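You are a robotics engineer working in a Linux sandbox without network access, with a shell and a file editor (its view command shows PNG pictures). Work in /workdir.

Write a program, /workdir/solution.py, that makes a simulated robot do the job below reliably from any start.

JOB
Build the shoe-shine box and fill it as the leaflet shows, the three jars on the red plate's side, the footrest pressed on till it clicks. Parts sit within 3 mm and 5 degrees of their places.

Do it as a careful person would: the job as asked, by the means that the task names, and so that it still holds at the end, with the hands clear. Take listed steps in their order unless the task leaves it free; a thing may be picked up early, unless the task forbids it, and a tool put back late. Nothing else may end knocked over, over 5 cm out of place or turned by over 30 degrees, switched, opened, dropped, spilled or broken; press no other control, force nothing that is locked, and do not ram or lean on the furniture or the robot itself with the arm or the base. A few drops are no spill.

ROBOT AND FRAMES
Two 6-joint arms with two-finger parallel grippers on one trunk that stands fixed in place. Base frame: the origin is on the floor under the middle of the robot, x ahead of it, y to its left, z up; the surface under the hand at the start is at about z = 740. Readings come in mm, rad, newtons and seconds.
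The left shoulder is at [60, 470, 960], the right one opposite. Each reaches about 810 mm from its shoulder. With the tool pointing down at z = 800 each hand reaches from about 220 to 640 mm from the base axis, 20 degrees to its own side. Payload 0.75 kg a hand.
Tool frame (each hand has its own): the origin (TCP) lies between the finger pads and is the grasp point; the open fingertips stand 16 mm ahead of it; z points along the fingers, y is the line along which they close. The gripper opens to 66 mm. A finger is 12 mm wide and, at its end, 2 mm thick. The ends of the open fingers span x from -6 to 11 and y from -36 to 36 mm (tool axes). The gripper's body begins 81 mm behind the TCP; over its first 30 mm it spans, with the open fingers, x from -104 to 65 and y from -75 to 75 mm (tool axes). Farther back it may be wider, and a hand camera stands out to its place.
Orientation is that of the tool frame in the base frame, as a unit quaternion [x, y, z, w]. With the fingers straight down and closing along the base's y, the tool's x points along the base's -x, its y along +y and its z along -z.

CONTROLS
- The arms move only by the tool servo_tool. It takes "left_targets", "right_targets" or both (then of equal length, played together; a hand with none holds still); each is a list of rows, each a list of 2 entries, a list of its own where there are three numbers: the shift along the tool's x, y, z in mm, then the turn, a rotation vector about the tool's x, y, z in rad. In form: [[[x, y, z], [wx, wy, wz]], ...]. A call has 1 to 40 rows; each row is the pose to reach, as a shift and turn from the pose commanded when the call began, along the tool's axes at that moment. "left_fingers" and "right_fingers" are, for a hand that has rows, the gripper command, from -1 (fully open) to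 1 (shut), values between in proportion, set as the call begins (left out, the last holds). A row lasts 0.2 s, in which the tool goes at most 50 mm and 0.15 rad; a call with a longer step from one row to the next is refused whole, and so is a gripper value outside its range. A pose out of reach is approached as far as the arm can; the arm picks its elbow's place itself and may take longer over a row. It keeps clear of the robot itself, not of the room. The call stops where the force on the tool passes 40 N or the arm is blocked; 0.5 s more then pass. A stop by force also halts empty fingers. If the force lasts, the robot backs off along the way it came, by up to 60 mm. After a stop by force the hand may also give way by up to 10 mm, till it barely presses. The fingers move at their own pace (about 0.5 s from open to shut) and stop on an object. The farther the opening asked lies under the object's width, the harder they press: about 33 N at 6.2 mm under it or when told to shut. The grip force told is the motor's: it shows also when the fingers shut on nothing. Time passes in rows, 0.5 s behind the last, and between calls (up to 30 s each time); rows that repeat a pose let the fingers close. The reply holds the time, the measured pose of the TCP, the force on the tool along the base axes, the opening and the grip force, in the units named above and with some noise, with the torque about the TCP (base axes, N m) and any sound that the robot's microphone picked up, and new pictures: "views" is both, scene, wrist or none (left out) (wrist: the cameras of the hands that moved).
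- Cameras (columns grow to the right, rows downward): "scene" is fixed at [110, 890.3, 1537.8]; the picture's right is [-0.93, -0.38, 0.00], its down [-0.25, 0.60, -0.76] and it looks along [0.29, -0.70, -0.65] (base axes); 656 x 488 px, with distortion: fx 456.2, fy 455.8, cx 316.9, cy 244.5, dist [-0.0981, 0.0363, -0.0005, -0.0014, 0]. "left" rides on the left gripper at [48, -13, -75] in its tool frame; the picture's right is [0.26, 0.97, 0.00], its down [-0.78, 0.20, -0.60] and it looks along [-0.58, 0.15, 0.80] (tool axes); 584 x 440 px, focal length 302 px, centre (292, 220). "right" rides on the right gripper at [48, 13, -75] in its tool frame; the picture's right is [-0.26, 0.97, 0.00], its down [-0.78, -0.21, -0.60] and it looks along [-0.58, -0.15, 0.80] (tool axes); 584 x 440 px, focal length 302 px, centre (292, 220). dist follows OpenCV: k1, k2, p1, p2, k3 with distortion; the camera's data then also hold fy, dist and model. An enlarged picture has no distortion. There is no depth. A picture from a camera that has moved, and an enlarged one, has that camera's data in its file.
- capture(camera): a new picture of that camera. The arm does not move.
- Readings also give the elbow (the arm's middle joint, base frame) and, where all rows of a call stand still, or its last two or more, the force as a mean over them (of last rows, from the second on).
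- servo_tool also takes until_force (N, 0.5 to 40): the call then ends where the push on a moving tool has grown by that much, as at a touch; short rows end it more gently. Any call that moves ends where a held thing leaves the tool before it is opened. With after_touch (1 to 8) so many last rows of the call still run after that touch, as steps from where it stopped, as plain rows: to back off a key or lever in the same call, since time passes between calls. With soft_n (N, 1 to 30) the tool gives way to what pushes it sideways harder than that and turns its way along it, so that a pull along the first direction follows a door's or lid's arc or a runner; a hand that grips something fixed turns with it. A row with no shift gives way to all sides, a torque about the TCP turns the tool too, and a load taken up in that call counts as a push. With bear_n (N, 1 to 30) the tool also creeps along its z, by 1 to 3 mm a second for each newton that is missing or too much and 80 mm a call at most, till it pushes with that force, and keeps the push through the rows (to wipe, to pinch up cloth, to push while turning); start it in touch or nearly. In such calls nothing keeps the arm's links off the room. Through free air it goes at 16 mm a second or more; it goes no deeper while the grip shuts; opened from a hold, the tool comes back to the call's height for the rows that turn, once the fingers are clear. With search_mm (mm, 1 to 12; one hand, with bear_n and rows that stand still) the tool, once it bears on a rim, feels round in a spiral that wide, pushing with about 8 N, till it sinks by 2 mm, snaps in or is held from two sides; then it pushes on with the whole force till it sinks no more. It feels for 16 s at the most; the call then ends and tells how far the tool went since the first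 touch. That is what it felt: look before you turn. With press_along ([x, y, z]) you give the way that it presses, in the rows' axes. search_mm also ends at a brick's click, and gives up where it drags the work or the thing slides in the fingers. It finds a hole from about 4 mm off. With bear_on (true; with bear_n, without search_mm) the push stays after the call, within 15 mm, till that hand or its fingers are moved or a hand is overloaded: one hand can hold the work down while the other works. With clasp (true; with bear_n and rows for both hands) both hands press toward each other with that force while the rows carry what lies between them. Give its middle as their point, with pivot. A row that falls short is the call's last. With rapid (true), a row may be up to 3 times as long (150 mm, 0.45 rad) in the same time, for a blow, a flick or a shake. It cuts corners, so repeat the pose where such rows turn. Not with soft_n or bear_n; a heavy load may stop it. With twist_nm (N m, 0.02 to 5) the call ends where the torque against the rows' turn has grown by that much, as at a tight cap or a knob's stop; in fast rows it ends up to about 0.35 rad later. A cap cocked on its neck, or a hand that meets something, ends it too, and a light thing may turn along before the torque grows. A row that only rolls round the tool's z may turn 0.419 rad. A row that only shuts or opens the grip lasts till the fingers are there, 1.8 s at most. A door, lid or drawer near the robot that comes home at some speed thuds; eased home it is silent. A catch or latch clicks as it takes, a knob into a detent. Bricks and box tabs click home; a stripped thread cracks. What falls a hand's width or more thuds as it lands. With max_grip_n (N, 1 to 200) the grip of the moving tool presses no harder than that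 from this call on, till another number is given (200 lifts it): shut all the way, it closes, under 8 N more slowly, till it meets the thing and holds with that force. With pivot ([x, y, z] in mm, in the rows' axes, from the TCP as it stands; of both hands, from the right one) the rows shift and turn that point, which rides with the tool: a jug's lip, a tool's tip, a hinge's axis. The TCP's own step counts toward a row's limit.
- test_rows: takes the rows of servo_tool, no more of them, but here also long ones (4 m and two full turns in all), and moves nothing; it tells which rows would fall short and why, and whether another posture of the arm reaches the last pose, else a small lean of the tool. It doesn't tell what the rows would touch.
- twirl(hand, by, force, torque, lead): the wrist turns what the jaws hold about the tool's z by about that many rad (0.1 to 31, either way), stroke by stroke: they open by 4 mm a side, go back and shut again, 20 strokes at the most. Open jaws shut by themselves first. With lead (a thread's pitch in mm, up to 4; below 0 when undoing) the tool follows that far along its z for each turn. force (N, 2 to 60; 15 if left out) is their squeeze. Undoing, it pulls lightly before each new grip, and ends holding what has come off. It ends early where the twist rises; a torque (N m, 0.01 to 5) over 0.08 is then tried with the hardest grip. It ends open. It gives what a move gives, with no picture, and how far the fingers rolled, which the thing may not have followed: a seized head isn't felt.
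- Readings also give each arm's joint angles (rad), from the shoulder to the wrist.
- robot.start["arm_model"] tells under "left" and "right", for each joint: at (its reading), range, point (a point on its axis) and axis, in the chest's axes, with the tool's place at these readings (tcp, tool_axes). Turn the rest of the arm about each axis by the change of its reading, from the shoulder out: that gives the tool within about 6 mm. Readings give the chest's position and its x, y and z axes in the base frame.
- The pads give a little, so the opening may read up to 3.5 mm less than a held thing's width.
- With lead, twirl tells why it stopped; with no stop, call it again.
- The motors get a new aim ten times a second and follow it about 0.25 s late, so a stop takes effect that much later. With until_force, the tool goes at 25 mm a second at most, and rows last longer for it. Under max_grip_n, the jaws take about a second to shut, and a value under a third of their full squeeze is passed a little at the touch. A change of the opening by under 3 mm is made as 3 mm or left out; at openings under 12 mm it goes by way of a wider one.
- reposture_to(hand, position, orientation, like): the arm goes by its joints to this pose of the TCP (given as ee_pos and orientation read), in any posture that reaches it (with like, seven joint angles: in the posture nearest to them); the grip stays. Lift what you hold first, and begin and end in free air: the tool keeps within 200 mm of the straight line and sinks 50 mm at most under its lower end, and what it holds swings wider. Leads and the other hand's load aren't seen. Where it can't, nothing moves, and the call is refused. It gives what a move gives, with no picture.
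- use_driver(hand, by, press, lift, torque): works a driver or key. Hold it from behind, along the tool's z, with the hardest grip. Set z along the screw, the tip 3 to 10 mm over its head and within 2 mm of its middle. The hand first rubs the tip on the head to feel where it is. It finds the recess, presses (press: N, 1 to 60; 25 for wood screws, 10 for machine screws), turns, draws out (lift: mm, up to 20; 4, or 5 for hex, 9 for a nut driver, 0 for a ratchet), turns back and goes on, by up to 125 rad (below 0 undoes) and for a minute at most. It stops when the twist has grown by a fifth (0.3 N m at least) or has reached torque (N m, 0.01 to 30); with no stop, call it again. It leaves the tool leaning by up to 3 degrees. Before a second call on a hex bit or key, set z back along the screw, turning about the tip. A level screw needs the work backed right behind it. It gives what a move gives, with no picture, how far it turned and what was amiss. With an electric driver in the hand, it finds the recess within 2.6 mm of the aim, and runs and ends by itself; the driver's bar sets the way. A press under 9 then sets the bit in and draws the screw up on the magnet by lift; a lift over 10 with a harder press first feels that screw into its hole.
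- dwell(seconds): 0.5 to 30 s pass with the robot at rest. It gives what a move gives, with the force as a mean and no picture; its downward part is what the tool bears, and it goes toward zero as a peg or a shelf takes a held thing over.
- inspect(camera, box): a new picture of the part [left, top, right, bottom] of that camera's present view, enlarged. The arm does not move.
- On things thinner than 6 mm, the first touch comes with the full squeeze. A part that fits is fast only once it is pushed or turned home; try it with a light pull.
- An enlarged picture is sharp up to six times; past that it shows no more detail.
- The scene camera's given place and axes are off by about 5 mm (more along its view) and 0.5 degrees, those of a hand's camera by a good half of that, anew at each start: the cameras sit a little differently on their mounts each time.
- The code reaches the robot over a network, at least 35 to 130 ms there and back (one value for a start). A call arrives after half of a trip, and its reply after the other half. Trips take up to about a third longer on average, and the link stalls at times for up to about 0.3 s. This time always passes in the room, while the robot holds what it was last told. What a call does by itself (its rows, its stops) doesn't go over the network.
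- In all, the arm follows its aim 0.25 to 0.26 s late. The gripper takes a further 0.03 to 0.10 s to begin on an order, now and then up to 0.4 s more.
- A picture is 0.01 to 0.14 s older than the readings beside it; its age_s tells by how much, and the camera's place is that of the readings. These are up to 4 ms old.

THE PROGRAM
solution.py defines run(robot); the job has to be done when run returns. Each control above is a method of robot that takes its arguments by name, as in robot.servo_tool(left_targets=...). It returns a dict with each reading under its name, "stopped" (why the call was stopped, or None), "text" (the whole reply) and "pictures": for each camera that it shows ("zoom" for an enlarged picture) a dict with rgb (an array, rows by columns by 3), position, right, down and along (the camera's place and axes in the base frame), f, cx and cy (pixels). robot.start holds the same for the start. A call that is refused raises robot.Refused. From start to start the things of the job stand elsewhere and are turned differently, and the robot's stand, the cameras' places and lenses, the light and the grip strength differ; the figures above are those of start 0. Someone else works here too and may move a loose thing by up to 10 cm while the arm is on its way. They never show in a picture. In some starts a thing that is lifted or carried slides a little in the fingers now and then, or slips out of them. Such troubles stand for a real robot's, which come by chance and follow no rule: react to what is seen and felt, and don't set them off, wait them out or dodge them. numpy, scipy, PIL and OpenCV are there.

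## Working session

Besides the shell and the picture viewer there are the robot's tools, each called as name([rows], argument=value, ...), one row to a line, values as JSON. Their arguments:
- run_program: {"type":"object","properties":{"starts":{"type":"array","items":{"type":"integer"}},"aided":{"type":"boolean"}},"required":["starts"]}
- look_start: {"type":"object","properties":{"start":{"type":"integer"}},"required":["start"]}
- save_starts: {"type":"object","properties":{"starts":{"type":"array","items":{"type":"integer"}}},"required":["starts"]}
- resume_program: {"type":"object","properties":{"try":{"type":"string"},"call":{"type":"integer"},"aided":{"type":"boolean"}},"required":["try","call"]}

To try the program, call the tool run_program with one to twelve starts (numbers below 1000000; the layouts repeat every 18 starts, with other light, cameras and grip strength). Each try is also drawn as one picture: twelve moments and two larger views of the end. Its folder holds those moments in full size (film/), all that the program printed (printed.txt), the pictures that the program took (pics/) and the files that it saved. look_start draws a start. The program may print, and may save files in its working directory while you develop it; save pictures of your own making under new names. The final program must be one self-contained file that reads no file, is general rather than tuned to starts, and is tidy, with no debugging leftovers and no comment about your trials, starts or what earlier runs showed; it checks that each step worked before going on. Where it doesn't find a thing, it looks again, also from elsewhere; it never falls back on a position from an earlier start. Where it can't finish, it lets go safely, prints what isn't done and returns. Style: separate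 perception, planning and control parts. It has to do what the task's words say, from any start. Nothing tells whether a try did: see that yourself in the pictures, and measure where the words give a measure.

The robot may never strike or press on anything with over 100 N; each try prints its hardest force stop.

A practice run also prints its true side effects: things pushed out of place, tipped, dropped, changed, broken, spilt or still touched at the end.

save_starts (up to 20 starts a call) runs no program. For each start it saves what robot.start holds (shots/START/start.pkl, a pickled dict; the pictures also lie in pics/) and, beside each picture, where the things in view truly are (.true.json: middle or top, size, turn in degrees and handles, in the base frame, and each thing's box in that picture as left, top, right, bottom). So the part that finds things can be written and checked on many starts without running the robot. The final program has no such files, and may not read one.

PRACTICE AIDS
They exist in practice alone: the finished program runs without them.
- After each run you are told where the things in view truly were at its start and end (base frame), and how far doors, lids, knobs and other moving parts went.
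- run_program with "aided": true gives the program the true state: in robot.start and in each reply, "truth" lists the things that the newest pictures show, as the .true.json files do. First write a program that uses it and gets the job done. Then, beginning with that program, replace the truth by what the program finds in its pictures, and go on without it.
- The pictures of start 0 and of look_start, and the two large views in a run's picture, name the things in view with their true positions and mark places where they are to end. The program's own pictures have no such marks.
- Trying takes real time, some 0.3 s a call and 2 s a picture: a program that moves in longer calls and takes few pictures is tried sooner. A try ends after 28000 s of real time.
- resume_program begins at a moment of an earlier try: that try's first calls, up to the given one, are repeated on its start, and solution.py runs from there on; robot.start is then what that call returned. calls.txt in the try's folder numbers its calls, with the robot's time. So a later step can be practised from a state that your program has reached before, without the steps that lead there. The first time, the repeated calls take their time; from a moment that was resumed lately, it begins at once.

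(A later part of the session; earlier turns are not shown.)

```bash
cd /workdir; cat src/j_control.py src/k_moves.py
```

```text
# ======================================================================================
# Control: the arms
# ======================================================================================

class Setback(Exception):
    """A step did not work; it may work when it is tried again."""


class Lost(Setback):
    """A thing is not where it was taken to be."""

    def __init__(self, body):
        super().__init__(f"the {body.kind.name} is not where it was")
        self.body = body


class Arm:
    """One arm, steered by its joints so that their sag and friction can be allowed for."""

    STEP, TURN = 45.0, 0.14
    STIFFNESS = vec(43, 265, 227, 10, 37, 10.4) * 1e3

    def __init__(self, rig, side):
        self.rig, self.side = rig, side
        self.tool = Linkage(side)
        self.camera = Camera(CAMERA_MOUNT[side], self.tool)
        self.fingers = {sign: Body(FINGER[sign], parent=self.tool) for sign in (-1, 1)}
        self.links = {1: Body(UPPER_LINK), 2: Body(LOWER_LINK)}
        self.bodies = [*self.fingers.values(), Body(PALM, parent=self.tool), *self.links.values()]
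        rig.belief.add(self.tool, Linkage.SPREAD)
        rig.belief.add(self.camera, spread(2.3, 2.3, 2.3, 0.18, 0.18, 0.18))
        self.aim, self.command, self.reply, self.heading = None, None, None, np.ones(6)
        self.trim = {1: np.zeros(6), -1: np.zeros(6)}
        self.gap, self.force, self.held, self.shut = FULL_GAP, np.zeros(3), None, False

    @property
    def q(self):
        return self.tool.q

    @property
    def grasp(self):
        """How the hand holds its thing now."""
        return Grasp(inverse(self.held.T), self.gap)

    def note(self, reply):
        side = self.side
        q = np.delete(reply[side + "_joint angles"], 2)
        T = pose(Rotation.from_quat(reply[side + "_orientation"]).as_matrix(), reply[side + "_ee_pos"])
        weight = 1 / vec(0.12, 0.12, 0.12, 1e-3, 1e-3, 1e-3)
        J = adjoint(inverse(T)) @ joint_motions(side, q) * weight[:, None]
        miss = untwist(inverse(tool_pose(side, q)) @ T) * weight
        self.tool.note(q + np.linalg.solve(J.T @ J + np.eye(6) / 4e-4 ** 2, J.T @ miss), self.rig.belief)
        self.gap, self.force = reply[side + "_finger_gap"], vec(*reply[side + "_ft_force"])
        for sign, finger in self.fingers.items():
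            finger.T = shift(y=sign * self.gap / 2)
        frames = joint_frames(side, self.q + self.tool.offsets(self.q))
        for k, link in self.links.items():
            link.T = frames[k]

    def lag(self, q, heading):
        """How far each joint's aim has to lead it while it moves that way."""
        load = weight_torques(q)[1]
        middle = vec(0, -3.8 - 3 * load, -6.5, 0, -0.9, 0)
        half = vec(2.5, 10.8 + 1.3 * load, 6.5, 2.6, 3.4, 2.0)
        return 1e-3 * (middle + heading * half) + ((1 + heading) * self.trim[1] + (1 - heading) * self.trim[-1]) / 2

    def take_over(self):
        """Sets the robot's aim anew, after it has dropped the last one."""
        self.aim = self.q + self.lag(self.q, 0 * self.heading)
        T = tool_pose(self.side, self.aim)
        self.command = pose(T[:3, :3], T[:3, 3].round(1))
        try:
            self.rig.call("reposture_to", hand=self.side, position=self.command[:3, 3].tolist(),
                          orientation=Rotation.from_matrix(T[:3, :3]).as_quat().tolist(),
                          like=np.insert(self.aim, 2, 0).tolist())
        except self.rig.robot.Refused:
            self.aim = self.q.copy()
            self.command = tool_pose(self.side, self.q)

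    def send(self, aims, hold=1, **options):
        """Plays joint aims as rows; tells whether the arm went through all of them."""
        rows, last = [], self.aim
        for aim in aims:
            way = tool_pose(self.side, np.linspace(last, aim, 9))
            steps = np.array([untwist(T) for T in inverse(way[:-1]) @ way[1:]])
            count = int(8 * max(norm(steps[:, :3], 1).max() / self.STEP, norm(steps[:, 3:], 1).max() / self.TURN)) + 1
            rows += list(np.linspace(last, aim, count + 1)[1:])
            last = aim
        rows += [last] * hold
        for first in range(0, len(rows), 40):
            batch = np.array(rows[first:first + 40])
            steps = np.array([untwist(T) for T in inverse(self.command) @ tool_pose(self.side, batch)])
            steps = np.c_[steps[:, :3].round(1), steps[:, 3:].round(4)]
            options[self.side + "_targets"] = steps.reshape(-1, 2, 3).tolist()
            self.reply = self.rig.call("servo_tool", **options)
            self.aim, self.command = batch[-1], self.command @ twist(steps[-1])
            cut_short = self.reply["stopped"] or any("out of reach" in key for key in self.reply)
            if cut_short:
                self.take_over()
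            for arm in self.rig.arms:
                if arm.held is not None and arm.gap < 2:
                    raise Lost(arm.held)
            if cut_short:
                return False
        return True

    def follow(self, path, free=True, hold=1, **options):
        """Moves through postures. After a `free` move, one that touched nothing, it learns the lags."""
        if self.aim is None:
            self.take_over()
        start, aims = self.q, []
        turning, aim = start.copy(), start + self.lag(start, self.heading)
        aim = self.aim.clip(aim - 0.02, aim + 0.02)
        for q in path:
            moves = (q - turning) * self.heading
            reverses = moves < -3e-4
            self.heading = np.where(reverses, -self.heading, self.heading)
            if reverses.any():
                aims.append(np.where(reverses, turning + 0.7 * self.lag(turning, self.heading)
                                     + 0.3 * self.lag(turning, 0 * self.heading), aim))
            active = np.abs(moves) > 3e-4
            turning = np.where(active, q, turning)
            aim = np.where(active, q + self.lag(q, self.heading), aim)
            aims.append(aim)
        if not self.send(aims, hold, **options):
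            return False
        if free:
            miss = (self.aim - self.q - self.lag(self.q, self.heading)).clip(-0.008, 0.008)
            gain = np.where(np.abs(self.q - start) > 1.5e-3, 0.3, 0.0)
            for way, trim in self.trim.items():
                trim += miss * gain * np.where(self.heading == way, 1.0, 0.2)
        return True

    def glide(self, *poses, step=8.0, **options):
        """Moves the tool in straight lines through some poses, as far as the joints allow."""
        path, last = [], self.tool.T
        for T in poses:
            way = untwist(inverse(last) @ T)
            count = int(max(norm(way[:3]), 100 * norm(way[3:])) / step) + 1
            path += [last @ twist(way * share) for share in np.arange(1, count + 1) / count]
            last = T
        path = self.tool.readings_for(np.array(path))
        within = np.logical_and.accumulate(joint_room(path) > min(joint_room(self.q), 0) - 0.025)
        return self.follow(path[within], **options) and within.all()

    def reach(self, T, within, tries=3, **options):
        """Glides gently to a pose, and again while it is farther off than that; tells whether it stayed unhindered."""
        return all(norm((self.tool.T - T)[:3, 3]) < within or self.glide(T, step=3, **options) for _ in range(tries))

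    def push(self, point, force):
        """Bears with a force on what the hand touches at a point; tells whether the robot went along."""
        J = joint_motions(self.side, self.q + self.tool.offsets(self.q))
        torques = J.T @ np.r_[force, np.cross(point, force)]
        aim = self.q + self.lag(self.q, np.tanh(torques / self.STIFFNESS / 0.005)) + torques / self.STIFFNESS
        return self.send(np.linspace(self.aim, aim, 4)[1:], hold=2)

    def strive(self, T):
        """Moves the aim on by most of what the tool lacks of a pose, so that its push builds up."""
        self.send([self.aim + 0.7 * (self.tool.readings_for(T) - self.q)])

    def relax(self):
        """Takes the aim back to where the arm is, so that it presses on nothing."""
        self.send([self.q + self.lag(self.q, 0 * self.heading)])

    def grip(self, gap):
        """Sets the opening; at 0 the fingers shut with their full force."""
        if self.aim is None:
            self.take_over()
        if gap == 0 or self.shut or abs(gap - self.gap) > 1:
            self.shut = gap == 0
            self.send([self.aim], hold=2, **{self.side + "_fingers": round(1 - 2 * min(gap / FULL_GAP, 1), 3)})


class Rig:
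    """The robot: its two arms and their cameras."""

    def __init__(self, robot):
        self.robot, self.belief, self.clicks = robot, Belief(), 0
        self.arms = [Arm(self, side) for side in SIDES]
        self.note(robot.start)

    def note(self, reply):
        self.clicks += any(word in str(reply.get("heard")) for word in ("snap", "click"))
        if "left_ee_pos" in reply:
            for arm in self.arms:
                arm.note(reply)

    def call(self, control, **arguments):
        reply = getattr(self.robot, control)(**arguments)
        self.note(reply)
        return reply

    def other(self, arm):
        return self.arms[arm is self.arms[0]]

    def picture(self, arm, box=None):
        """A picture from a hand's camera, or an enlarged one of the part `box` of its view."""
        if box is None:
            data = self.call("capture", camera=arm.side)["pictures"][arm.side]
        else:
            data = self.call("inspect", camera=arm.side, box=box)["pictures"]["zoom"]
        return Picture(data, arm.camera, [*arm.fingers.values(), *self.other(arm).bodies])


# ======================================================================================
# Control: going and looking
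# ======================================================================================

SURVEY = {
    "left": ((400, 100, 1020, -25, -10), (400, 130, 950, -40, 15), (300, 100, 1020, -25, -10), (400, 100, 960, 0, -25),
             (500, 220, 1020, -75, -10), (350, 340, 1020, -25, -25), (400, 520, 1020, -25, -25),
             (400, 520, 960, 0, -25), (550, 400, 960, 75, -25), (400, 340, 1020, 0, -25), (330, 200, 980, 5, 30)),
    "right": ((350, -80, 1020, 0, -10), (400, -60, 950, 40, 15), (300, -80, 1020, 25, -10), (500, -130, 980, 75, 5),
              (350, -260, 1020, 25, -10), (300, -260, 1020, -10, -10), (450, -320, 1020, 0, -25),
              (550, -320, 1020, 75, -10), (600, -440, 960, 75, -10), (570, -500, 960, 40, -5),
              (350, -440, 960, 25, -25)),
}


def survey_postures(side):
    return np.array([joints_for(side, pose(tool_turn(heading * RAD, lean * RAD), place))
                     for *place, heading, lean in SURVEY[side]])


class Scout:
    """Moves the arms about the scene and keeps the scene up to date with their cameras."""

    def __init__(self, robot):
        self.rig = Rig(robot)
        self.belief, self.arms = self.rig.belief, self.rig.arms
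        self.scene = Scene(self.belief)
        self.planner = Planner(self.rig, self.scene)

    def try_go(self, arm, posture):
        for margin in (14.0, 7.0):
            path = self.planner.route(arm, posture, margin)
            if path is not None:
                return arm.follow(path)
        return False

    def go(self, arm, T, alone=True):
        """Takes the tool to a pose, moving the other arm out of the way if need be."""
        other, posture = self.rig.other(arm), arm.tool.readings_for(T)
        ways = np.linspace(arm.q, posture, 12)
        if alone and other.held is None and Space(other.bodies, ()).arm(arm, ways).min() < 20:
            self.park(other)
        if not (self.try_go(arm, posture) or self.try_go(arm, posture)):
            raise Setback(f"the {arm.side} arm finds no way")

    def park(self, arm):
        posture = joints_for(arm.side, pose(FINGERS_DOWN, (330, -HANDED[arm.side] * 450, 1030)))
        if norm(arm.q - posture) > 0.1:
            self.try_go(arm, posture)

    def look(self, arm, bodies, focus=None):
        """Takes a picture, enlarged round the points `focus` if given, and fits the bodies to it.

        Gives the picture and those of the bodies that it showed.
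        """
        picture = self.rig.picture(arm, None if focus is None else View(arm.camera, []).frame(focus))
        seen = [body for body in bodies if self.scene.see(body, picture, body.slack())]
        if self.scene.floor.misses > 2:
            raise Lost(self.scene.floor)
        return picture, seen

    def shoot(self, arm, postures):
        """Pictures, one after another, from those of some postures that the arm gets to."""
        if len(postures):
            self.park(self.rig.other(arm))
        for posture in postures:
            if self.try_go(arm, posture):
                arm.grip(FULL_GAP)
                yield self.rig.picture(arm)

    def fit_floor(self, arm, shots, anew):
        """Takes in the floor as it shows in some shots; gives the share of its edges that fit."""
        floor, fitting, expected = self.scene.floor, 0, 0
        for n, (q, picture) in enumerate(shots):
            arm.tool.note(q, self.belief)
            if anew and n == 0:
                self.scene.locate_floor([picture])
            match = self.scene.see(floor, picture, least=0.5)
            fitting += match.support * match.count if match else 0
            expected += match.count if match else len(Edges(picture, floor, self.scene.things, floor))
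        return fitting / (expected + 40)

    def calibrate(self, arm, shots, floor_known):
        """Learns an arm's errors from the floor in its shots, each a posture and a picture.

        One false match would mislead all later ones, so it begins with different shots till they agree.
        """
        now, before, best = arm.q, self.belief.save(), (0.25, self.belief.save())
        for anew, first in itertools.product((False, True)[not floor_known:], range(min(len(shots), 4))):
            self.belief.restore(before)
            agreement = self.fit_floor(arm, shots[first:] + shots[:first], anew)
            say('calibrate', arm.side, anew, first, '%.2f' % agreement)
            if agreement > best[0] + 0.1 * (anew and floor_known):
                best = agreement, self.belief.save()
            if agreement > 0.6:
                break
        self.belief.restore(best[1])
        for q, picture in shots:
            arm.tool.note(q, self.belief)
            self.scene.see(self.scene.floor, picture, least=0.55)
            picture.keep(self.belief)
        arm.tool.note(now, self.belief)

    def survey_shots(self, arm):
        return [(arm.q, picture) for picture in self.shoot(arm, survey_postures(arm.side))]

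    def survey(self):
        """Finds the arms' errors and all the things on the table."""
        pictures = []
        for arm in self.arms:
            shots = self.survey_shots(arm)
            arm.camera.grey = table_tint([picture for _, picture in shots])
            for _, picture in shots:
< truncated lines 320-337 >
...ks for the missing ones: there, then all over the table."""
        scene, pictures = self.scene, self.collect(lambda arm: self.planner.overviews(arm, place))
        scene.review(pictures)
        dump((self, pictures), 'search%d.pkl' % REC.n)
        if not thorough:
            scene.find_strays(pictures, (place[:2] - 170, place[:2] + 170), 0.4, hints)
        if thorough or scene.missing(NEEDED):
            more = self.collect(lambda arm: survey_postures(arm.side) + self.planner.rng.normal(size=6) * 0.05)
            scene.review(more)
            pictures += more
            dump((self, pictures), 'search%d.pkl' % REC.n)
            scene.find_strays(pictures, TABLE_AREA, 0.28, hints)
        say('searched', {k.name: n for k, n in scene.missing(NEEDED).items()}, [(b.kind.name, untwist(b.world())) for b in scene.things[-1:]])
        for picture in pictures:
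            self.belief.remove(picture.camera)

    def find_plate(self):
        """Looks at the floor's near side, and turns its frame so that the red plate is at -y."""
        floor = self.scene.floor
        if floor.world()[0, 1] < 0:
            self.belief.turn(floor, pose(rot_z(np.pi)))
        side = np.array([(x, -98, z) for x in np.linspace(-35, 35, 15) for z in (-5, -8, -11)])
        for arm, back in itertools.product(self.arms, (60, 30)):
            spot = apply(floor.world(), (0, -98, 0)) + (-back, -40 * HANDED[arm.side], 150)
            try:
                self.go(arm, pose(tool_turn(20 * RAD * HANDED[arm.side], 15 * RAD), spot))
            except Setback:
                continue
            if not self.look(arm, [floor])[1]:
                continue
            points = apply(floor.world(), side)
            picture, _ = self.look(arm, [], points)
            points = points[picture.shows(points, self.scene.things, floor)]
            if len(points) > 10:
                tints = picture.tint(picture.sample(picture.project(points[None])[0]))
                red, tan = (colour_share(colour, tints).mean() for colour in ("red", "tan"))
                if abs(red - tan) > 0.3:
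                    self.belief.turn(floor, pose(rot_z(np.pi * (tan > red))))
                    return
        raise Lost(floor)


class Watch:
    """The free hand's camera, kept on a thing that the other hand brings to its `mates`."""

    def __init__(self, scout, holder, mates, points, last):
        self.scout, self.holder, self.body, self.points = scout, holder, holder.held, points
        lookout = Lookout(scout.planner, holder, mates, points, last)
        self.arm, self.subjects, self.postures = lookout.arm, lookout.subjects, iter(lookout)
        self.arm.grip(FULL_GAP)

    def _shows_it(self):
        focus = np.r_[self.points, apply(self.body.world(), self.body.shape.spots)]
        return self.body in self.scout.look(self.arm, self.subjects, focus)[1]

    def look_anew(self, times=1):
        """Looks from further viewpoints, until so many have shown the thing."""
        for posture in itertools.islice(self.postures, times + 3):
            times -= self.scout.try_go(self.arm, posture) and self._shows_it()
            if not times:
                return True
        return self.body in self.scout.look(self.holder, self.subjects)[1]

    def look(self):
        """Looks again after a move that may have knocked the thing; tells whether it was seen."""
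        if self.holder.held is self.body:
            self.scout.belief.loosen(self.body, swivel(self.body))
        elif not self.body.kind.round:
            self.scout.belief.loosen(self.body, wobble(self.body, 1.0))
        return self._shows_it() or self.look_anew()


# ======================================================================================
# Control: taking, carrying and leaving things
# ======================================================================================

class Mover(Scout):
    def reaches(self, arm, T):
        posture = arm.tool.readings_for(T)
        return joint_room(posture) > 0 and Space(self.planner.standing()).arm(arm, posture[None])[0] > 8

    def sight_on(self, arm, body, grasp):
        """Brings the hand before a thing, looking at it on the way."""
        for back in (2.2 * BACK_OFF, BACK_OFF):
            stop = body.world() @ grasp.T @ shift(z=-back)
            if back > BACK_OFF and not self.reaches(arm, stop):
                continue
            self.go(arm, stop)
            picture, seen = self.look(arm, [body])
            if not seen and (back == BACK_OFF or in_sight(body, picture, self.scene.things)[1] > 0.3):
                raise Lost(body)
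            if seen and norm((inverse(stop) @ body.world() @ grasp.T)[:2, 3]) > 12:
                raise Setback(f"the {body.kind.name} has moved")
            if seen and not self.scene.check_turn(body, picture):
                raise Setback(f"the {body.kind.name} is turned otherwise")

    def close_in(self, arm, body, grasp):
        """Brings the open fingers round a thing: aims them just before it, then goes in straight."""
        backs = np.linspace(BACK_OFF, 0, 16)
        way, wide = body.world() @ grasp.T @ shift(z=-backs), min(FULL_GAP, grasp.opening + 10)
        roomy = Space([b for b in self.scene.things if b is not body]).hand(way[::3], wide).min() > 7
        before = backs[max(0, np.argmin(Space([body], ()).hand(way, 0) > 5) - 1)]
        arm.grip(wide if roomy else grasp.opening)
        self.sight_on(arm, body, grasp)
        unhindered = arm.reach(body.world() @ grasp.T @ shift(z=-before), 1.5)
        unhindered = unhindered and arm.glide(body.world() @ grasp.T, step=4)
        if unhindered:
            self.look(arm, [body])
        if not (unhindered and arm.reach(body.world() @ grasp.T, 1.5, 2)):
            self.withdraw(arm, arm.gap)
            raise Setback(f"the hand does not get round the {body.kind.name}")

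    def take(self, arm, body, grasp):
        """Takes hold of a thing, which may be in the other hand."""
        self.close_in(arm, body, grasp)
        opening = arm.gap
        arm.grip(0)
        if not max(2, 0.75 * grasp.width - 3) < arm.gap < grasp.width + 3.5:
            self.withdraw(arm, opening)
            raise Lost(body)
        self.belief.attach(body, arm.tool)
        self.belief.loosen(body, leeway(0.7, 1.5, 0.7, 1.5, 1.5, 2.5, at=grasp.T))
        arm.held = body
        if body.kind.round:
            self.belief.turn(body, pose(rot_z(np.arctan2(-body.T[1, 0], body.T[1, 1]))))

    def check_hold(self, arm):
        """Looks how the thing sits in the hand, where it may have slid down or swung round."""
        body, tool = arm.held, arm.tool.T
        picture, _ = self.look(arm, [self.scene.floor])
        down, pad = -unit(tool[2, :3] * (1, 0, 1)), shift(2.5, 0, 11)
        starts = [tool @ pad @ pose(rot_y(angle * RAD), slide * down) @ inverse(pad) @ body.T
                  for slide, angle in itertools.product((0, 11, 22), (0, -15, 15, -35, 35)) if slide or angle]
        if not self.scene.see(body, picture, body.slack(), starts):
            self.belief.loosen(body, swivel(body, 2))
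        elif not self.scene.check_turn(body, picture):
            raise Setback(f"the {body.kind.name} is turned otherwise")

    def pick(self, arm, body, grasp):
        self.park(self.rig.other(arm))
        self.take(arm, body, grasp)
        arm.glide(shift(z=40) @ arm.tool.T, free=False)
        self.check_hold(arm)

    def withdraw(self, arm, opening):
        arm.grip(opening)
        arm.glide(arm.tool.T @ shift(z=-BACK_OFF), free=False)

    def let_go(self, arm, support, pressing=True):
        """Leaves the held thing on its support (None: the table) and draws the hand back."""
        if pressing:
            arm.relax()
        body, arm.held = arm.held, None
        self.belief.attach(body, support)
        if body.kind.round and support is not None:
            self.scene.stand(body)
        else:
            body.put(righted(body) if body.kind.round and tilt_of(body.world()) < 0.3 else body.world())
            self.belief.loosen(body, leeway(0.7, 0.7, 0.5, 1, 1, 1))
        self.withdraw(arm, arm.gap + 14)

    def lift_clear(self, arm):
        """Raises a low hand straight up, as far as there is room above it."""
        apart = [b for b in self.planner.standing() if Space([b], ()).arm(arm, arm.q[None])[0] > 3]
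        poses = shift(z=np.arange(5, 60, 5)) @ arm.tool.T
        free = np.logical_and.accumulate(Space(apart, ()).arm(arm, arm.tool.readings_for(poses)) > 2)
        if arm.tool.T[2, 3] < TABLE_Z + 230 and free.any():
            arm.glide(poses[free][-1], free=False)

    def require_room(self, arm, place, rise):
        """Makes sure that the hand, as it holds its thing now, can leave it at a pose in the floor's frame."""
        places = self.scene.floor.world() @ place[None]
        if stop_costs(arm, places, [arm.grasp], rise, Space(self.planner.standing()), AT_LAST).min() == np.inf:
            raise Setback(f"the {arm.held.kind.name} has slid in the fingers")

    def bring(self, arm, place, rise, height, mates, points):
        """Carries the held thing to some height over a pose in the floor's frame; gives a watch on it."""
        body, floor = arm.held, self.scene.floor
        self.go(arm, self.tool_over(arm, place, height))
        self.check_hold(arm)
        self.require_room(arm, place, rise)
        watch = Watch(self, arm, mates, apply(floor.world(), points), self.tool_over(arm, place, 0))
        if not watch.look_anew():
            raise Setback(f"the {body.kind.name} cannot be made out in the hand")
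        return watch

    def touch_down(self, arm, T, depths):
        """Lowers the tool to ever greater depths under a pose, until it stays behind."""
        for depth in depths:
            if not arm.glide(shift(z=-depth) @ T, step=3, free=False) or arm.tool.T[2, 3] > T[2, 3] - depth + 2:
                break

    def tool_over(self, arm, place, height):
        """The tool's pose that holds its thing so high over a pose in the floor's frame."""
        return shift(z=height) @ self.scene.floor.world() @ place @ inverse(arm.held.T)

    def lower_over(self, arm, place, rise):
        """Brings the held thing down to just over a pose in the floor's frame; gives a watch on it."""
        watch = self.bring(arm, place, rise, rise + 12, [self.scene.floor], apply(place, [arm.held.shape.middle]))
        watch.look_anew()
        arm.glide(self.tool_over(arm, place, rise + 6), self.tool_over(arm, place, 7), step=5, free=False)
        watch.look()
        if (arm.tool.T - self.tool_over(arm, place, 0))[2, 3] > 16:
            raise Setback(f"the {arm.held.kind.name} does not go down")
        return watch

    def set_down(self, arm, place, rise):
        """Leaves the held thing at about a pose, given in the base frame."""
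        place = inverse(self.scene.floor.world()) @ place
        self.lower_over(arm, place, rise)
        arm.glide(self.tool_over(arm, place, 4), step=3, free=False)
        self.touch_down(arm, self.tool_over(arm, place, 0), (2, 5, 8, 11))
        self.let_go(arm, None)

    def stand_in(self, arm, place, rise):
        """Aims a round thing at its place from a hair above it and lets it go; gives a watch on it."""
        watch, foot = self.lower_over(arm, place, rise), place[:3, 3]
        for k in range(10):
            arm.glide(self.tool_over(arm, place, 1.5), step=3)
            off = apply(inverse(self.scene.floor.world()), arm.held.world()[:3, 3]) - foot
            if norm(off[:2]) < 0.55 + 0.06 * k and off[2] < 2.8:
                break
        say('stand', k, off, 'tilt %.1f' % (tilt_of(arm.held.world()) / RAD))
        self.let_go(arm, self.scene.floor, pressing=False)
        return watch

    def put_away(self, arm):
        """Sets the held thing down at a free spot or, failing that, on whatever lies below it."""
        try:
            stage = Transfer(self.planner, arm.held, None).best_stage(arm)[1]
            if stage is None:
                raise Setback(f"there is no place for the {arm.held.kind.name}")
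            self.set_down(arm, stage, STAGE_RISE)
        except Lost:
            raise
        except Setback:
            lowest = apply(arm.held.world(), np.vstack(arm.held.shape.corners))[:, 2].min()
            self.touch_down(arm, arm.tool.T, np.arange(6, lowest - TABLE_Z + 25, 6))
            self.let_go(arm, None)

    def hand_over(self, giver, grasp, meeting):
        body = giver.held
        self.go(giver, meeting)
        self.check_hold(giver)
        self.take(self.rig.other(giver), body, grasp)
        giver.held = None
        self.withdraw(giver, giver.gap + 14)
        self.check_hold(self.rig.other(giver))

    def move_aside(self, body, places):
        """Takes a thing and sets it down at one of some places, the first ones being better."""
        cost, arm, grasp, place = side_move(self.planner, body, places)
        if cost == np.inf:
            raise Setback(f"the {body.kind.name} cannot be moved aside")
        self.pick(arm, body, grasp)
        self.set_down(arm, place, 20)

    def hook_in(self, arm):
        """Puts the shut fingertips into a near hole of the floor; gives the tool's pose there."""
        floor, hook = self.scene.floor, self.planner.hook(arm)
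        arm.grip(FULL_GAP / 2)
        self.go(arm, shift(z=40) @ floor.world() @ hook, alone=False)
        if not self.look(arm, [floor])[1]:
            raise Lost(floor)
        arm.grip(0)
        for _ in range(5):
            arm.reach(shift(z=11) @ floor.world() @ hook, 1.5)
            arm.glide(floor.world() @ hook, step=3, free=False)
            if (arm.tool.T - floor.world() @ hook)[2, 3] < 3:
                return floor.world() @ hook
        raise Setback("the fingertips do not go into the floor's hole")

    def drag_floor(self, offset):
        """Draws the bare floor along with the shut fingertips in its two near holes."""
        floor, length, way = self.scene.floor, norm(offset), unit(offset)
        hooks = {arm: self.hook_in(arm) for arm in self.arms}
        for _ in range(int(length / 3) + 10):
            gone = min((arm.tool.T - hooks[arm])[:2, 3] @ way for arm in self.arms)
            if gone > length + 1:
                break
            for arm in self.arms:
                arm.strive(shift(*way * min(gone + 6, length + 5)) @ hooks[arm])
        say('drag', [(arm.tool.T - hooks[arm])[:3, 3] for arm in self.arms], [a.force for a in self.arms])
        for arm in self.arms:
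            arm.relax()
        self.belief.loosen(floor, leeway(3, 3, 0.1, 0.05, 0.05, 1.5))
        drawn = np.mean([(arm.tool.T - hooks[arm])[:2, 3] for arm in self.arms], axis=0) - 2 * way
        floor.put(shift(*drawn) @ floor.T)
        for arm in self.arms:
            arm.glide(shift(z=70) @ arm.tool.T, free=False)
            arm.grip(FULL_GAP)
        if not all([self.look(arm, [floor])[1] for arm in self.arms]):
            raise Lost(floor)
```

```bash
cd /workdir; sed -n 112,137p src/k_moves.py; cat src/l_fitting.py src/m_job.py
```

```text
        for arm in self.arms:
            shots = self.survey_shots(arm)
            arm.camera.grey = table_tint([picture for _, picture in shots])
            for _, picture in shots:
                picture.relight(arm.camera.grey)
            for (_, picture), finger in itertools.product(shots[:2], arm.fingers.values()):
                self.scene.see(finger, picture, least=0.45)
            self.calibrate(arm, shots, floor_known=bool(pictures))
            pictures += [picture for _, picture in shots]
        self.scene.find_kit(pictures)
        self.scene.floor.misses = 0
        for picture in pictures:
            self.belief.remove(picture.camera)
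        return pictures

    def collect(self, postures):
        """Pictures to keep, from the postures `postures(arm)` of each free arm."""
        return [picture.keep(self.belief) for arm in self.arms if arm.held is None
                for picture in self.shoot(arm, postures(arm))]

    def search(self, place, hints, thorough=False):
        """Checks the things round a place and looks for the missing ones: there, then all over the table."""
        scene, pictures = self.scene, self.collect(lambda arm: self.planner.overviews(arm, place))
        scene.review(pictures)
        dump((self, pictures), 'search%d.pkl' % REC.n)
        if not thorough:


# ======================================================================================
# Control: fitting a part
# ======================================================================================

class Fitting:
    """Lowers a held part into its mates by light pecks, each from a hover that is well aimed.

    A board goes in one end ahead, and is kept away from the back of the groove that it is to enter.
    """

    HOVER = 2.5

    def __init__(self, mover, box, arm, goal):
        self.mover, self.box, self.arm, self.goal, self.body = mover, box, arm, goal, arm.held
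        self.board, self.mates = goal.kind in BOARDS, [mate.body for mate in box.mates(goal)]
        self.dip, self.inside = (4.2, 2.2) if self.board else (0.0, 4.5)
        self.spare = self.board * (2.0 if goal.mate is POST else 1.3)
        self.seated, self.clicks = goal.rise - (2.8 if goal.kind is FOOTREST else 1.6), arm.rig.clicks
        self.lead = int(inverse(self.body.T)[0, 3] < 0)
        self.lean, self.aside, self.watch = np.zeros((2, 3)), np.zeros((2, 3)), None

    def depths(self):
        """How far each end of the part is down in its mate."""
        return self.goal.rise - self.box.misfit(self.goal, self.body)[:, 2]

    def tool_at(self, depth):
        """The tool's pose that holds the part's middle so far down in its mates."""
        ends = self.lean * ramp(depth, 30, 10) + self.aside
        part = upright(*ends.mean(0)[:2], self.goal.rise - depth, (ends[1, 1] - ends[0, 1]) / (2 * self.goal.span))
        dip = (2 * self.lead - 1) * self.dip * ramp(depth, 20, 9)
        return self.box.place(self.goal) @ part @ pose(rot_y(dip / self.goal.span)) @ inverse(self.body.T)

    def off(self, depth):
        """How far the part's ends are from where they are to be at that depth."""
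        back = inverse(self.box.place(self.goal))
        return apply(back @ self.body.world(), self.goal.ends) - apply(back @ self.tool_at(depth) @ self.body.T, self.goal.ends)

    def approach(self):
        """Brings the part just over its place, and measures how it and its mates stand."""
        goal, scene = self.goal, self.box.scene
        for mate in self.mates:
            scene.settle(mate, 0.9)
        self.watch = self.mover.bring(self.arm, goal.T, goal.rise, goal.rise + 24, self.mates or [scene.floor] * 2,
                                      apply(goal.T, goal.mouths))
        for height in (11, 6):
            self.arm.glide(self.tool_at(-self.dip - height), step=3)
        if not (self.watch.look() and self.watch.look_anew()):
            raise Setback(f"the {self.body.kind.name} cannot be made out in the hand")

    def hover(self, depth, ends, free):
        """Holds the part at a depth, with some of its ends well aimed."""
        for k in range(7 if free else 4):
            unhindered = self.arm.glide(self.tool_at(depth), step=3, free=free)
            x, y, z = np.abs(self.off(depth)[ends]).max(0)
            miss = max(x - self.spare / 3, y, z / 4) / (2.5 if self.goal.kind is RAIL else 1)
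            if miss < 0.35 + (0.05 if free else 0.1) * k or not unhindered:
                break
        say('   hover', k, self.off(depth).ravel().round(1), 'aside', self.aside[:, :2].ravel().round(1), 'lean', self.lean[:, :2].ravel().round(1))
        if miss > 5:
            raise Setback(f"the {self.body.kind.name} cannot be brought over its place")

    def press(self, depth):
        """Lowers the part to a depth, or pushes lightly if it doesn't get there."""
        for beyond in (0.0, 1.5, 3.0):
            self.arm.glide(self.tool_at(depth + beyond), step=3, free=False)
            if self.off(depth)[:, 2].mean() < 1.0:
                break

    def peck(self, caught, stuck):
        """One try to get further down; the more often the part has caught, the more it dodges."""
        depths = self.depths()
        out = depths < self.inside
        dodge = np.clip(0.3 * (caught - 1), 0, 1.5) * vec(np.cos(2.4 * caught) * (not self.board), np.sin(2.4 * caught), 0)
        self.aside = np.outer(out if out.any() else (stuck, stuck), dodge)
        if out.all():
            self.lean = self.box.lean(self.goal)
            self.aside[:, 0] -= (2 * self.lead - 1) * self.spare
            self.hover(-self.HOVER - self.dip, [self.lead] if self.board else [0, 1], True)
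            self.press(self.inside + 2 - self.dip)
        elif out.any():
            self.lead = int(out[0])
            self.aside[:, 0] += (2 * self.lead - 1) * self.spare * 0.7
            self.hover(self.dip - self.HOVER, out, False)
            self.press(self.inside + 2 + self.dip)
        else:
            if stuck:
                self.hover(depths.mean() - self.HOVER, [0, 1], False)
            self.press(min(depths.mean() + (4 if stuck else 12), self.goal.rise + 1.5))

    def clicked(self):
        return self.goal.kind is FOOTREST and self.arm.rig.clicks > self.clicks

    def press_home(self):
        """Bears on the part ever harder, until it clicks or is seen to be right down after the hardest push."""
        point, start = self.box.place(self.goal)[:3, 3], self.arm.tool.T[:3, 3]
        for force in (10, 14, 18, 23, 28, 33):
            if self.clicked() or norm(self.arm.tool.T[:3, 3] - start) > 6 or not self.arm.push(point, -force * UP):
                break
            say('push', force, self.arm.force, self.depths())
        self.arm.relax()
        if not (self.clicked() or (self.watch.look() and self.depths().mean() > self.goal.rise - 0.6)):
            raise Setback(f"the {self.body.kind.name} does not click")

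    def lower(self):
        """Works the part down to its seat."""
        caught = 0
        for _ in range(24):
            before = self.depths()
            self.peck(caught, caught > 0)
            say('   at', self.box.misfit(self.goal, self.body).ravel().round(1))
            seen = self.watch.look()
            depths, astray = self.depths(), np.abs((self.box.misfit(self.goal, self.body) - self.lean)[:, 1]).max()
            say(self.goal.kind.name, self.box.misfit(self.goal, self.body).ravel().round(1), self.arm.force, 'hand', (untwist(self.body.T)/spread(1,1,1,1,1,1)).round(1))
            if self.clicked() or (seen and astray < 6 and depths.min() > self.seated):
                return
            if not seen or caught > 5 or astray > 6:
                break
            entered = (depths >= self.inside).sum() > (before >= self.inside).sum()
            deeper = before.min() >= self.inside and depths.min() > before.min() + 2
            caught = 0 if entered or deeper else caught + 1
            if caught % 3 == 2:
                self.mover.require_room(self.arm, self.goal.T, 0)
                self.watch.look_anew()
        for mate in self.mates:
            self.box.scene.settle(mate, 0.0)
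        raise Setback(f"the {self.body.kind.name} does not go in")


# ======================================================================================
# The job
# ======================================================================================

class Builder(Mover):
    """Builds and fills the box, step by step."""

    def __init__(self, robot):
        super().__init__(robot)
        self.box, self.transfer, self.patience = Box(self.scene), None, 30

    def begin(self):
        """Picks a thing up for the best transfer that leaves a way for the step's rest, or clears the way to one."""
        goals, self.transfer = self.box.open_goals(), None
        options = starts(self.planner, self.box, goals)
        first = next(options, None)
        if first is None:
            blocker = hindrance(self.planner, self.box, goals)
            if blocker is None:
                raise Setback(f"there is no way to take the {goals[0].kind.name}")
            say('NOTE aside', blocker.kind.name)
            self.move_aside(blocker, self.planner.free_places(blocker))
            return
        sound = (start for start in itertools.chain([first], options) if leaves_a_way(self.planner, self.box, goals, start[2]))
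        arm, grasp, self.transfer = next(sound, first)
        say('pick', self.transfer.body.kind.name, arm.side, untwist(grasp.T))
        self.pick(arm, self.transfer.body, grasp)

    def place(self, arm, goal, turn):
        """Puts the held thing in at its goal, lets go and checks that it sits there."""
        body, back = arm.held, pose(rot_z(-yaw_of(turn)))
        self.belief.turn(body, back)
        if goal.kind.round:
            watch = self.stand_in(arm, goal.T @ turn @ back, goal.rise)
        else:
            fitting = Fitting(self, self.box, arm, goal)
            fitting.approach()
            fitting.lower()
            if goal.kind is FOOTREST:
                fitting.press_home()
                self.box.clicked = True
            watch = fitting.watch
            self.let_go(arm, self.scene.floor)
        seen = watch.look() and (self.box.sits(goal, body) or watch.look_anew())
        say('left', seen, '%.1f mm %.1f deg' % self.box.error(goal, body))
        if not (seen and self.box.sits(goal, body)):
            self.belief.attach(body, None)
            raise Setback(f"the {body.kind.name} does not sit right") if seen else Lost(body)
        self.box.fill(goal, body)

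    def advance(self):
        """Makes one move toward filling the next goal."""
        arm = next((arm for arm in self.arms if arm.held is not None), None)
        if arm is None:
            self.begin()
            return
        body, goal = arm.held, self.transfer.goal
        transfer = Transfer(self.planner, body, goal)
        move, detail = transfer.next_move(arm) if goal in self.box.open_goals() else (None, None)
        say(move)
        if move == "place":
            self.place(arm, goal, detail)
        elif move == "stage":
            self.set_down(arm, detail, STAGE_RISE)
        elif move == "hand over":
            self.hand_over(arm, *detail)
        else:
            self.put_away(arm)
            raise Lost(body)

    def make_room(self):
        """Draws the floor nearer if some of the box would be out of reach."""
        offset, in_the_way = floor_move(self.arms, self.scene, self.box.goals)
        say('floor move', offset, len(in_the_way))
        for body in in_the_way:
            self.move_aside(body, shift(*offset) @ body.world()[None])
        if offset.any():
            self.drag_floor(offset)

    def take_stock(self, place, thorough=False):
        self.search(place, self.box.open_places, thorough)
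        self.box.take_stock()

    def recover(self, setback, count):
        """Gets clear after the `count`th setback in a row, and looks again where there is doubt."""
        lost, floor = getattr(setback, "body", None), self.scene.floor
        place, afresh = (lost or floor).world()[:3, 3], count % 3 == 0
        if lost is not floor and lost in self.scene.things:
            self.scene.forget(lost)
        for arm in self.arms:
            if arm.held is lost:
                arm.held = None
            if arm.shut:
                self.lift_clear(arm)
        for arm in self.arms:
            if arm.held is not None and (afresh or self.transfer is None) and lost is not floor:
                self.put_away(arm)
        if lost is not None or afresh or self.scene.missing(NEEDED):
            self.take_stock(place, thorough=count > 2 and count % 2 == 0)

    def persist(self, action, done=None):
        """Repeats an action, getting over its setbacks, until it went through and `done()` holds."""
        setback, count = None, 0
        for _ in range(24):
            try:
                self.planner.whim = min(count, 3)
                if setback is not None:
                    self.recover(setback, count)
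                setback = None
                if done is None or not done():
                    action()
                if done is None or done():
                    return
            except Setback as trouble:
                say('SETBACK', trouble)
                setback, count, self.patience = trouble, count + 1, self.patience - 1
                if count > 9 or self.patience < 0:
                    raise
        raise Setback("the work does not get on")

    def prepare(self):
        """Finds all the things and the red plate, and brings the floor into reach."""
        self.survey()
        say('missing', {k.name: n for k, n in self.scene.missing(KIT).items()})
        if self.scene.missing(NEEDED):
            self.take_stock(self.scene.floor.world()[:3, 3], thorough=True)
        self.persist(self.find_plate)
        checkpoint(self, 'surveyed')
        self.persist(self.make_room)

    def build(self):
        """Fills the goals in their order, with a look at the whole before the last one and after it."""
        checks = 0
        while goals := self.box.open_goals():
            self.persist(self.advance, lambda: any(goal.body for goal in goals))
            progress(self)
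            if all(goal.body for goal in self.box.goals[:-1]) and checks < 6:
                checks += 1
                self.persist(lambda: self.take_stock(self.scene.floor.world()[:3, 3]))
                say('final', [(g.kind.name[:5], '%.1f/%.1f' % self.box.error(g, g.body)) for g in self.box.goals if g.body])

    def finish(self):
        """Leaves what the hands still hold, draws them clear and tells what is not done."""
        for arm in self.arms:
            with contextlib.suppress(Setback):
                if arm.held is not None:
                    self.put_away(arm)
            arm.held = None
            self.park(arm)
        undone = [goal.kind.name for goal in self.box.goals if goal.body is None]
        print("Not done: " + ", ".join(undone) + "." if undone else "The box is built and filled.")


def run(robot):
    builder = Builder(robot)
    try:
        builder.prepare()
        builder.build()
    except (Setback, robot.Refused) as setback:
        print(f"Stopped: {setback}.")
    builder.finish()
```

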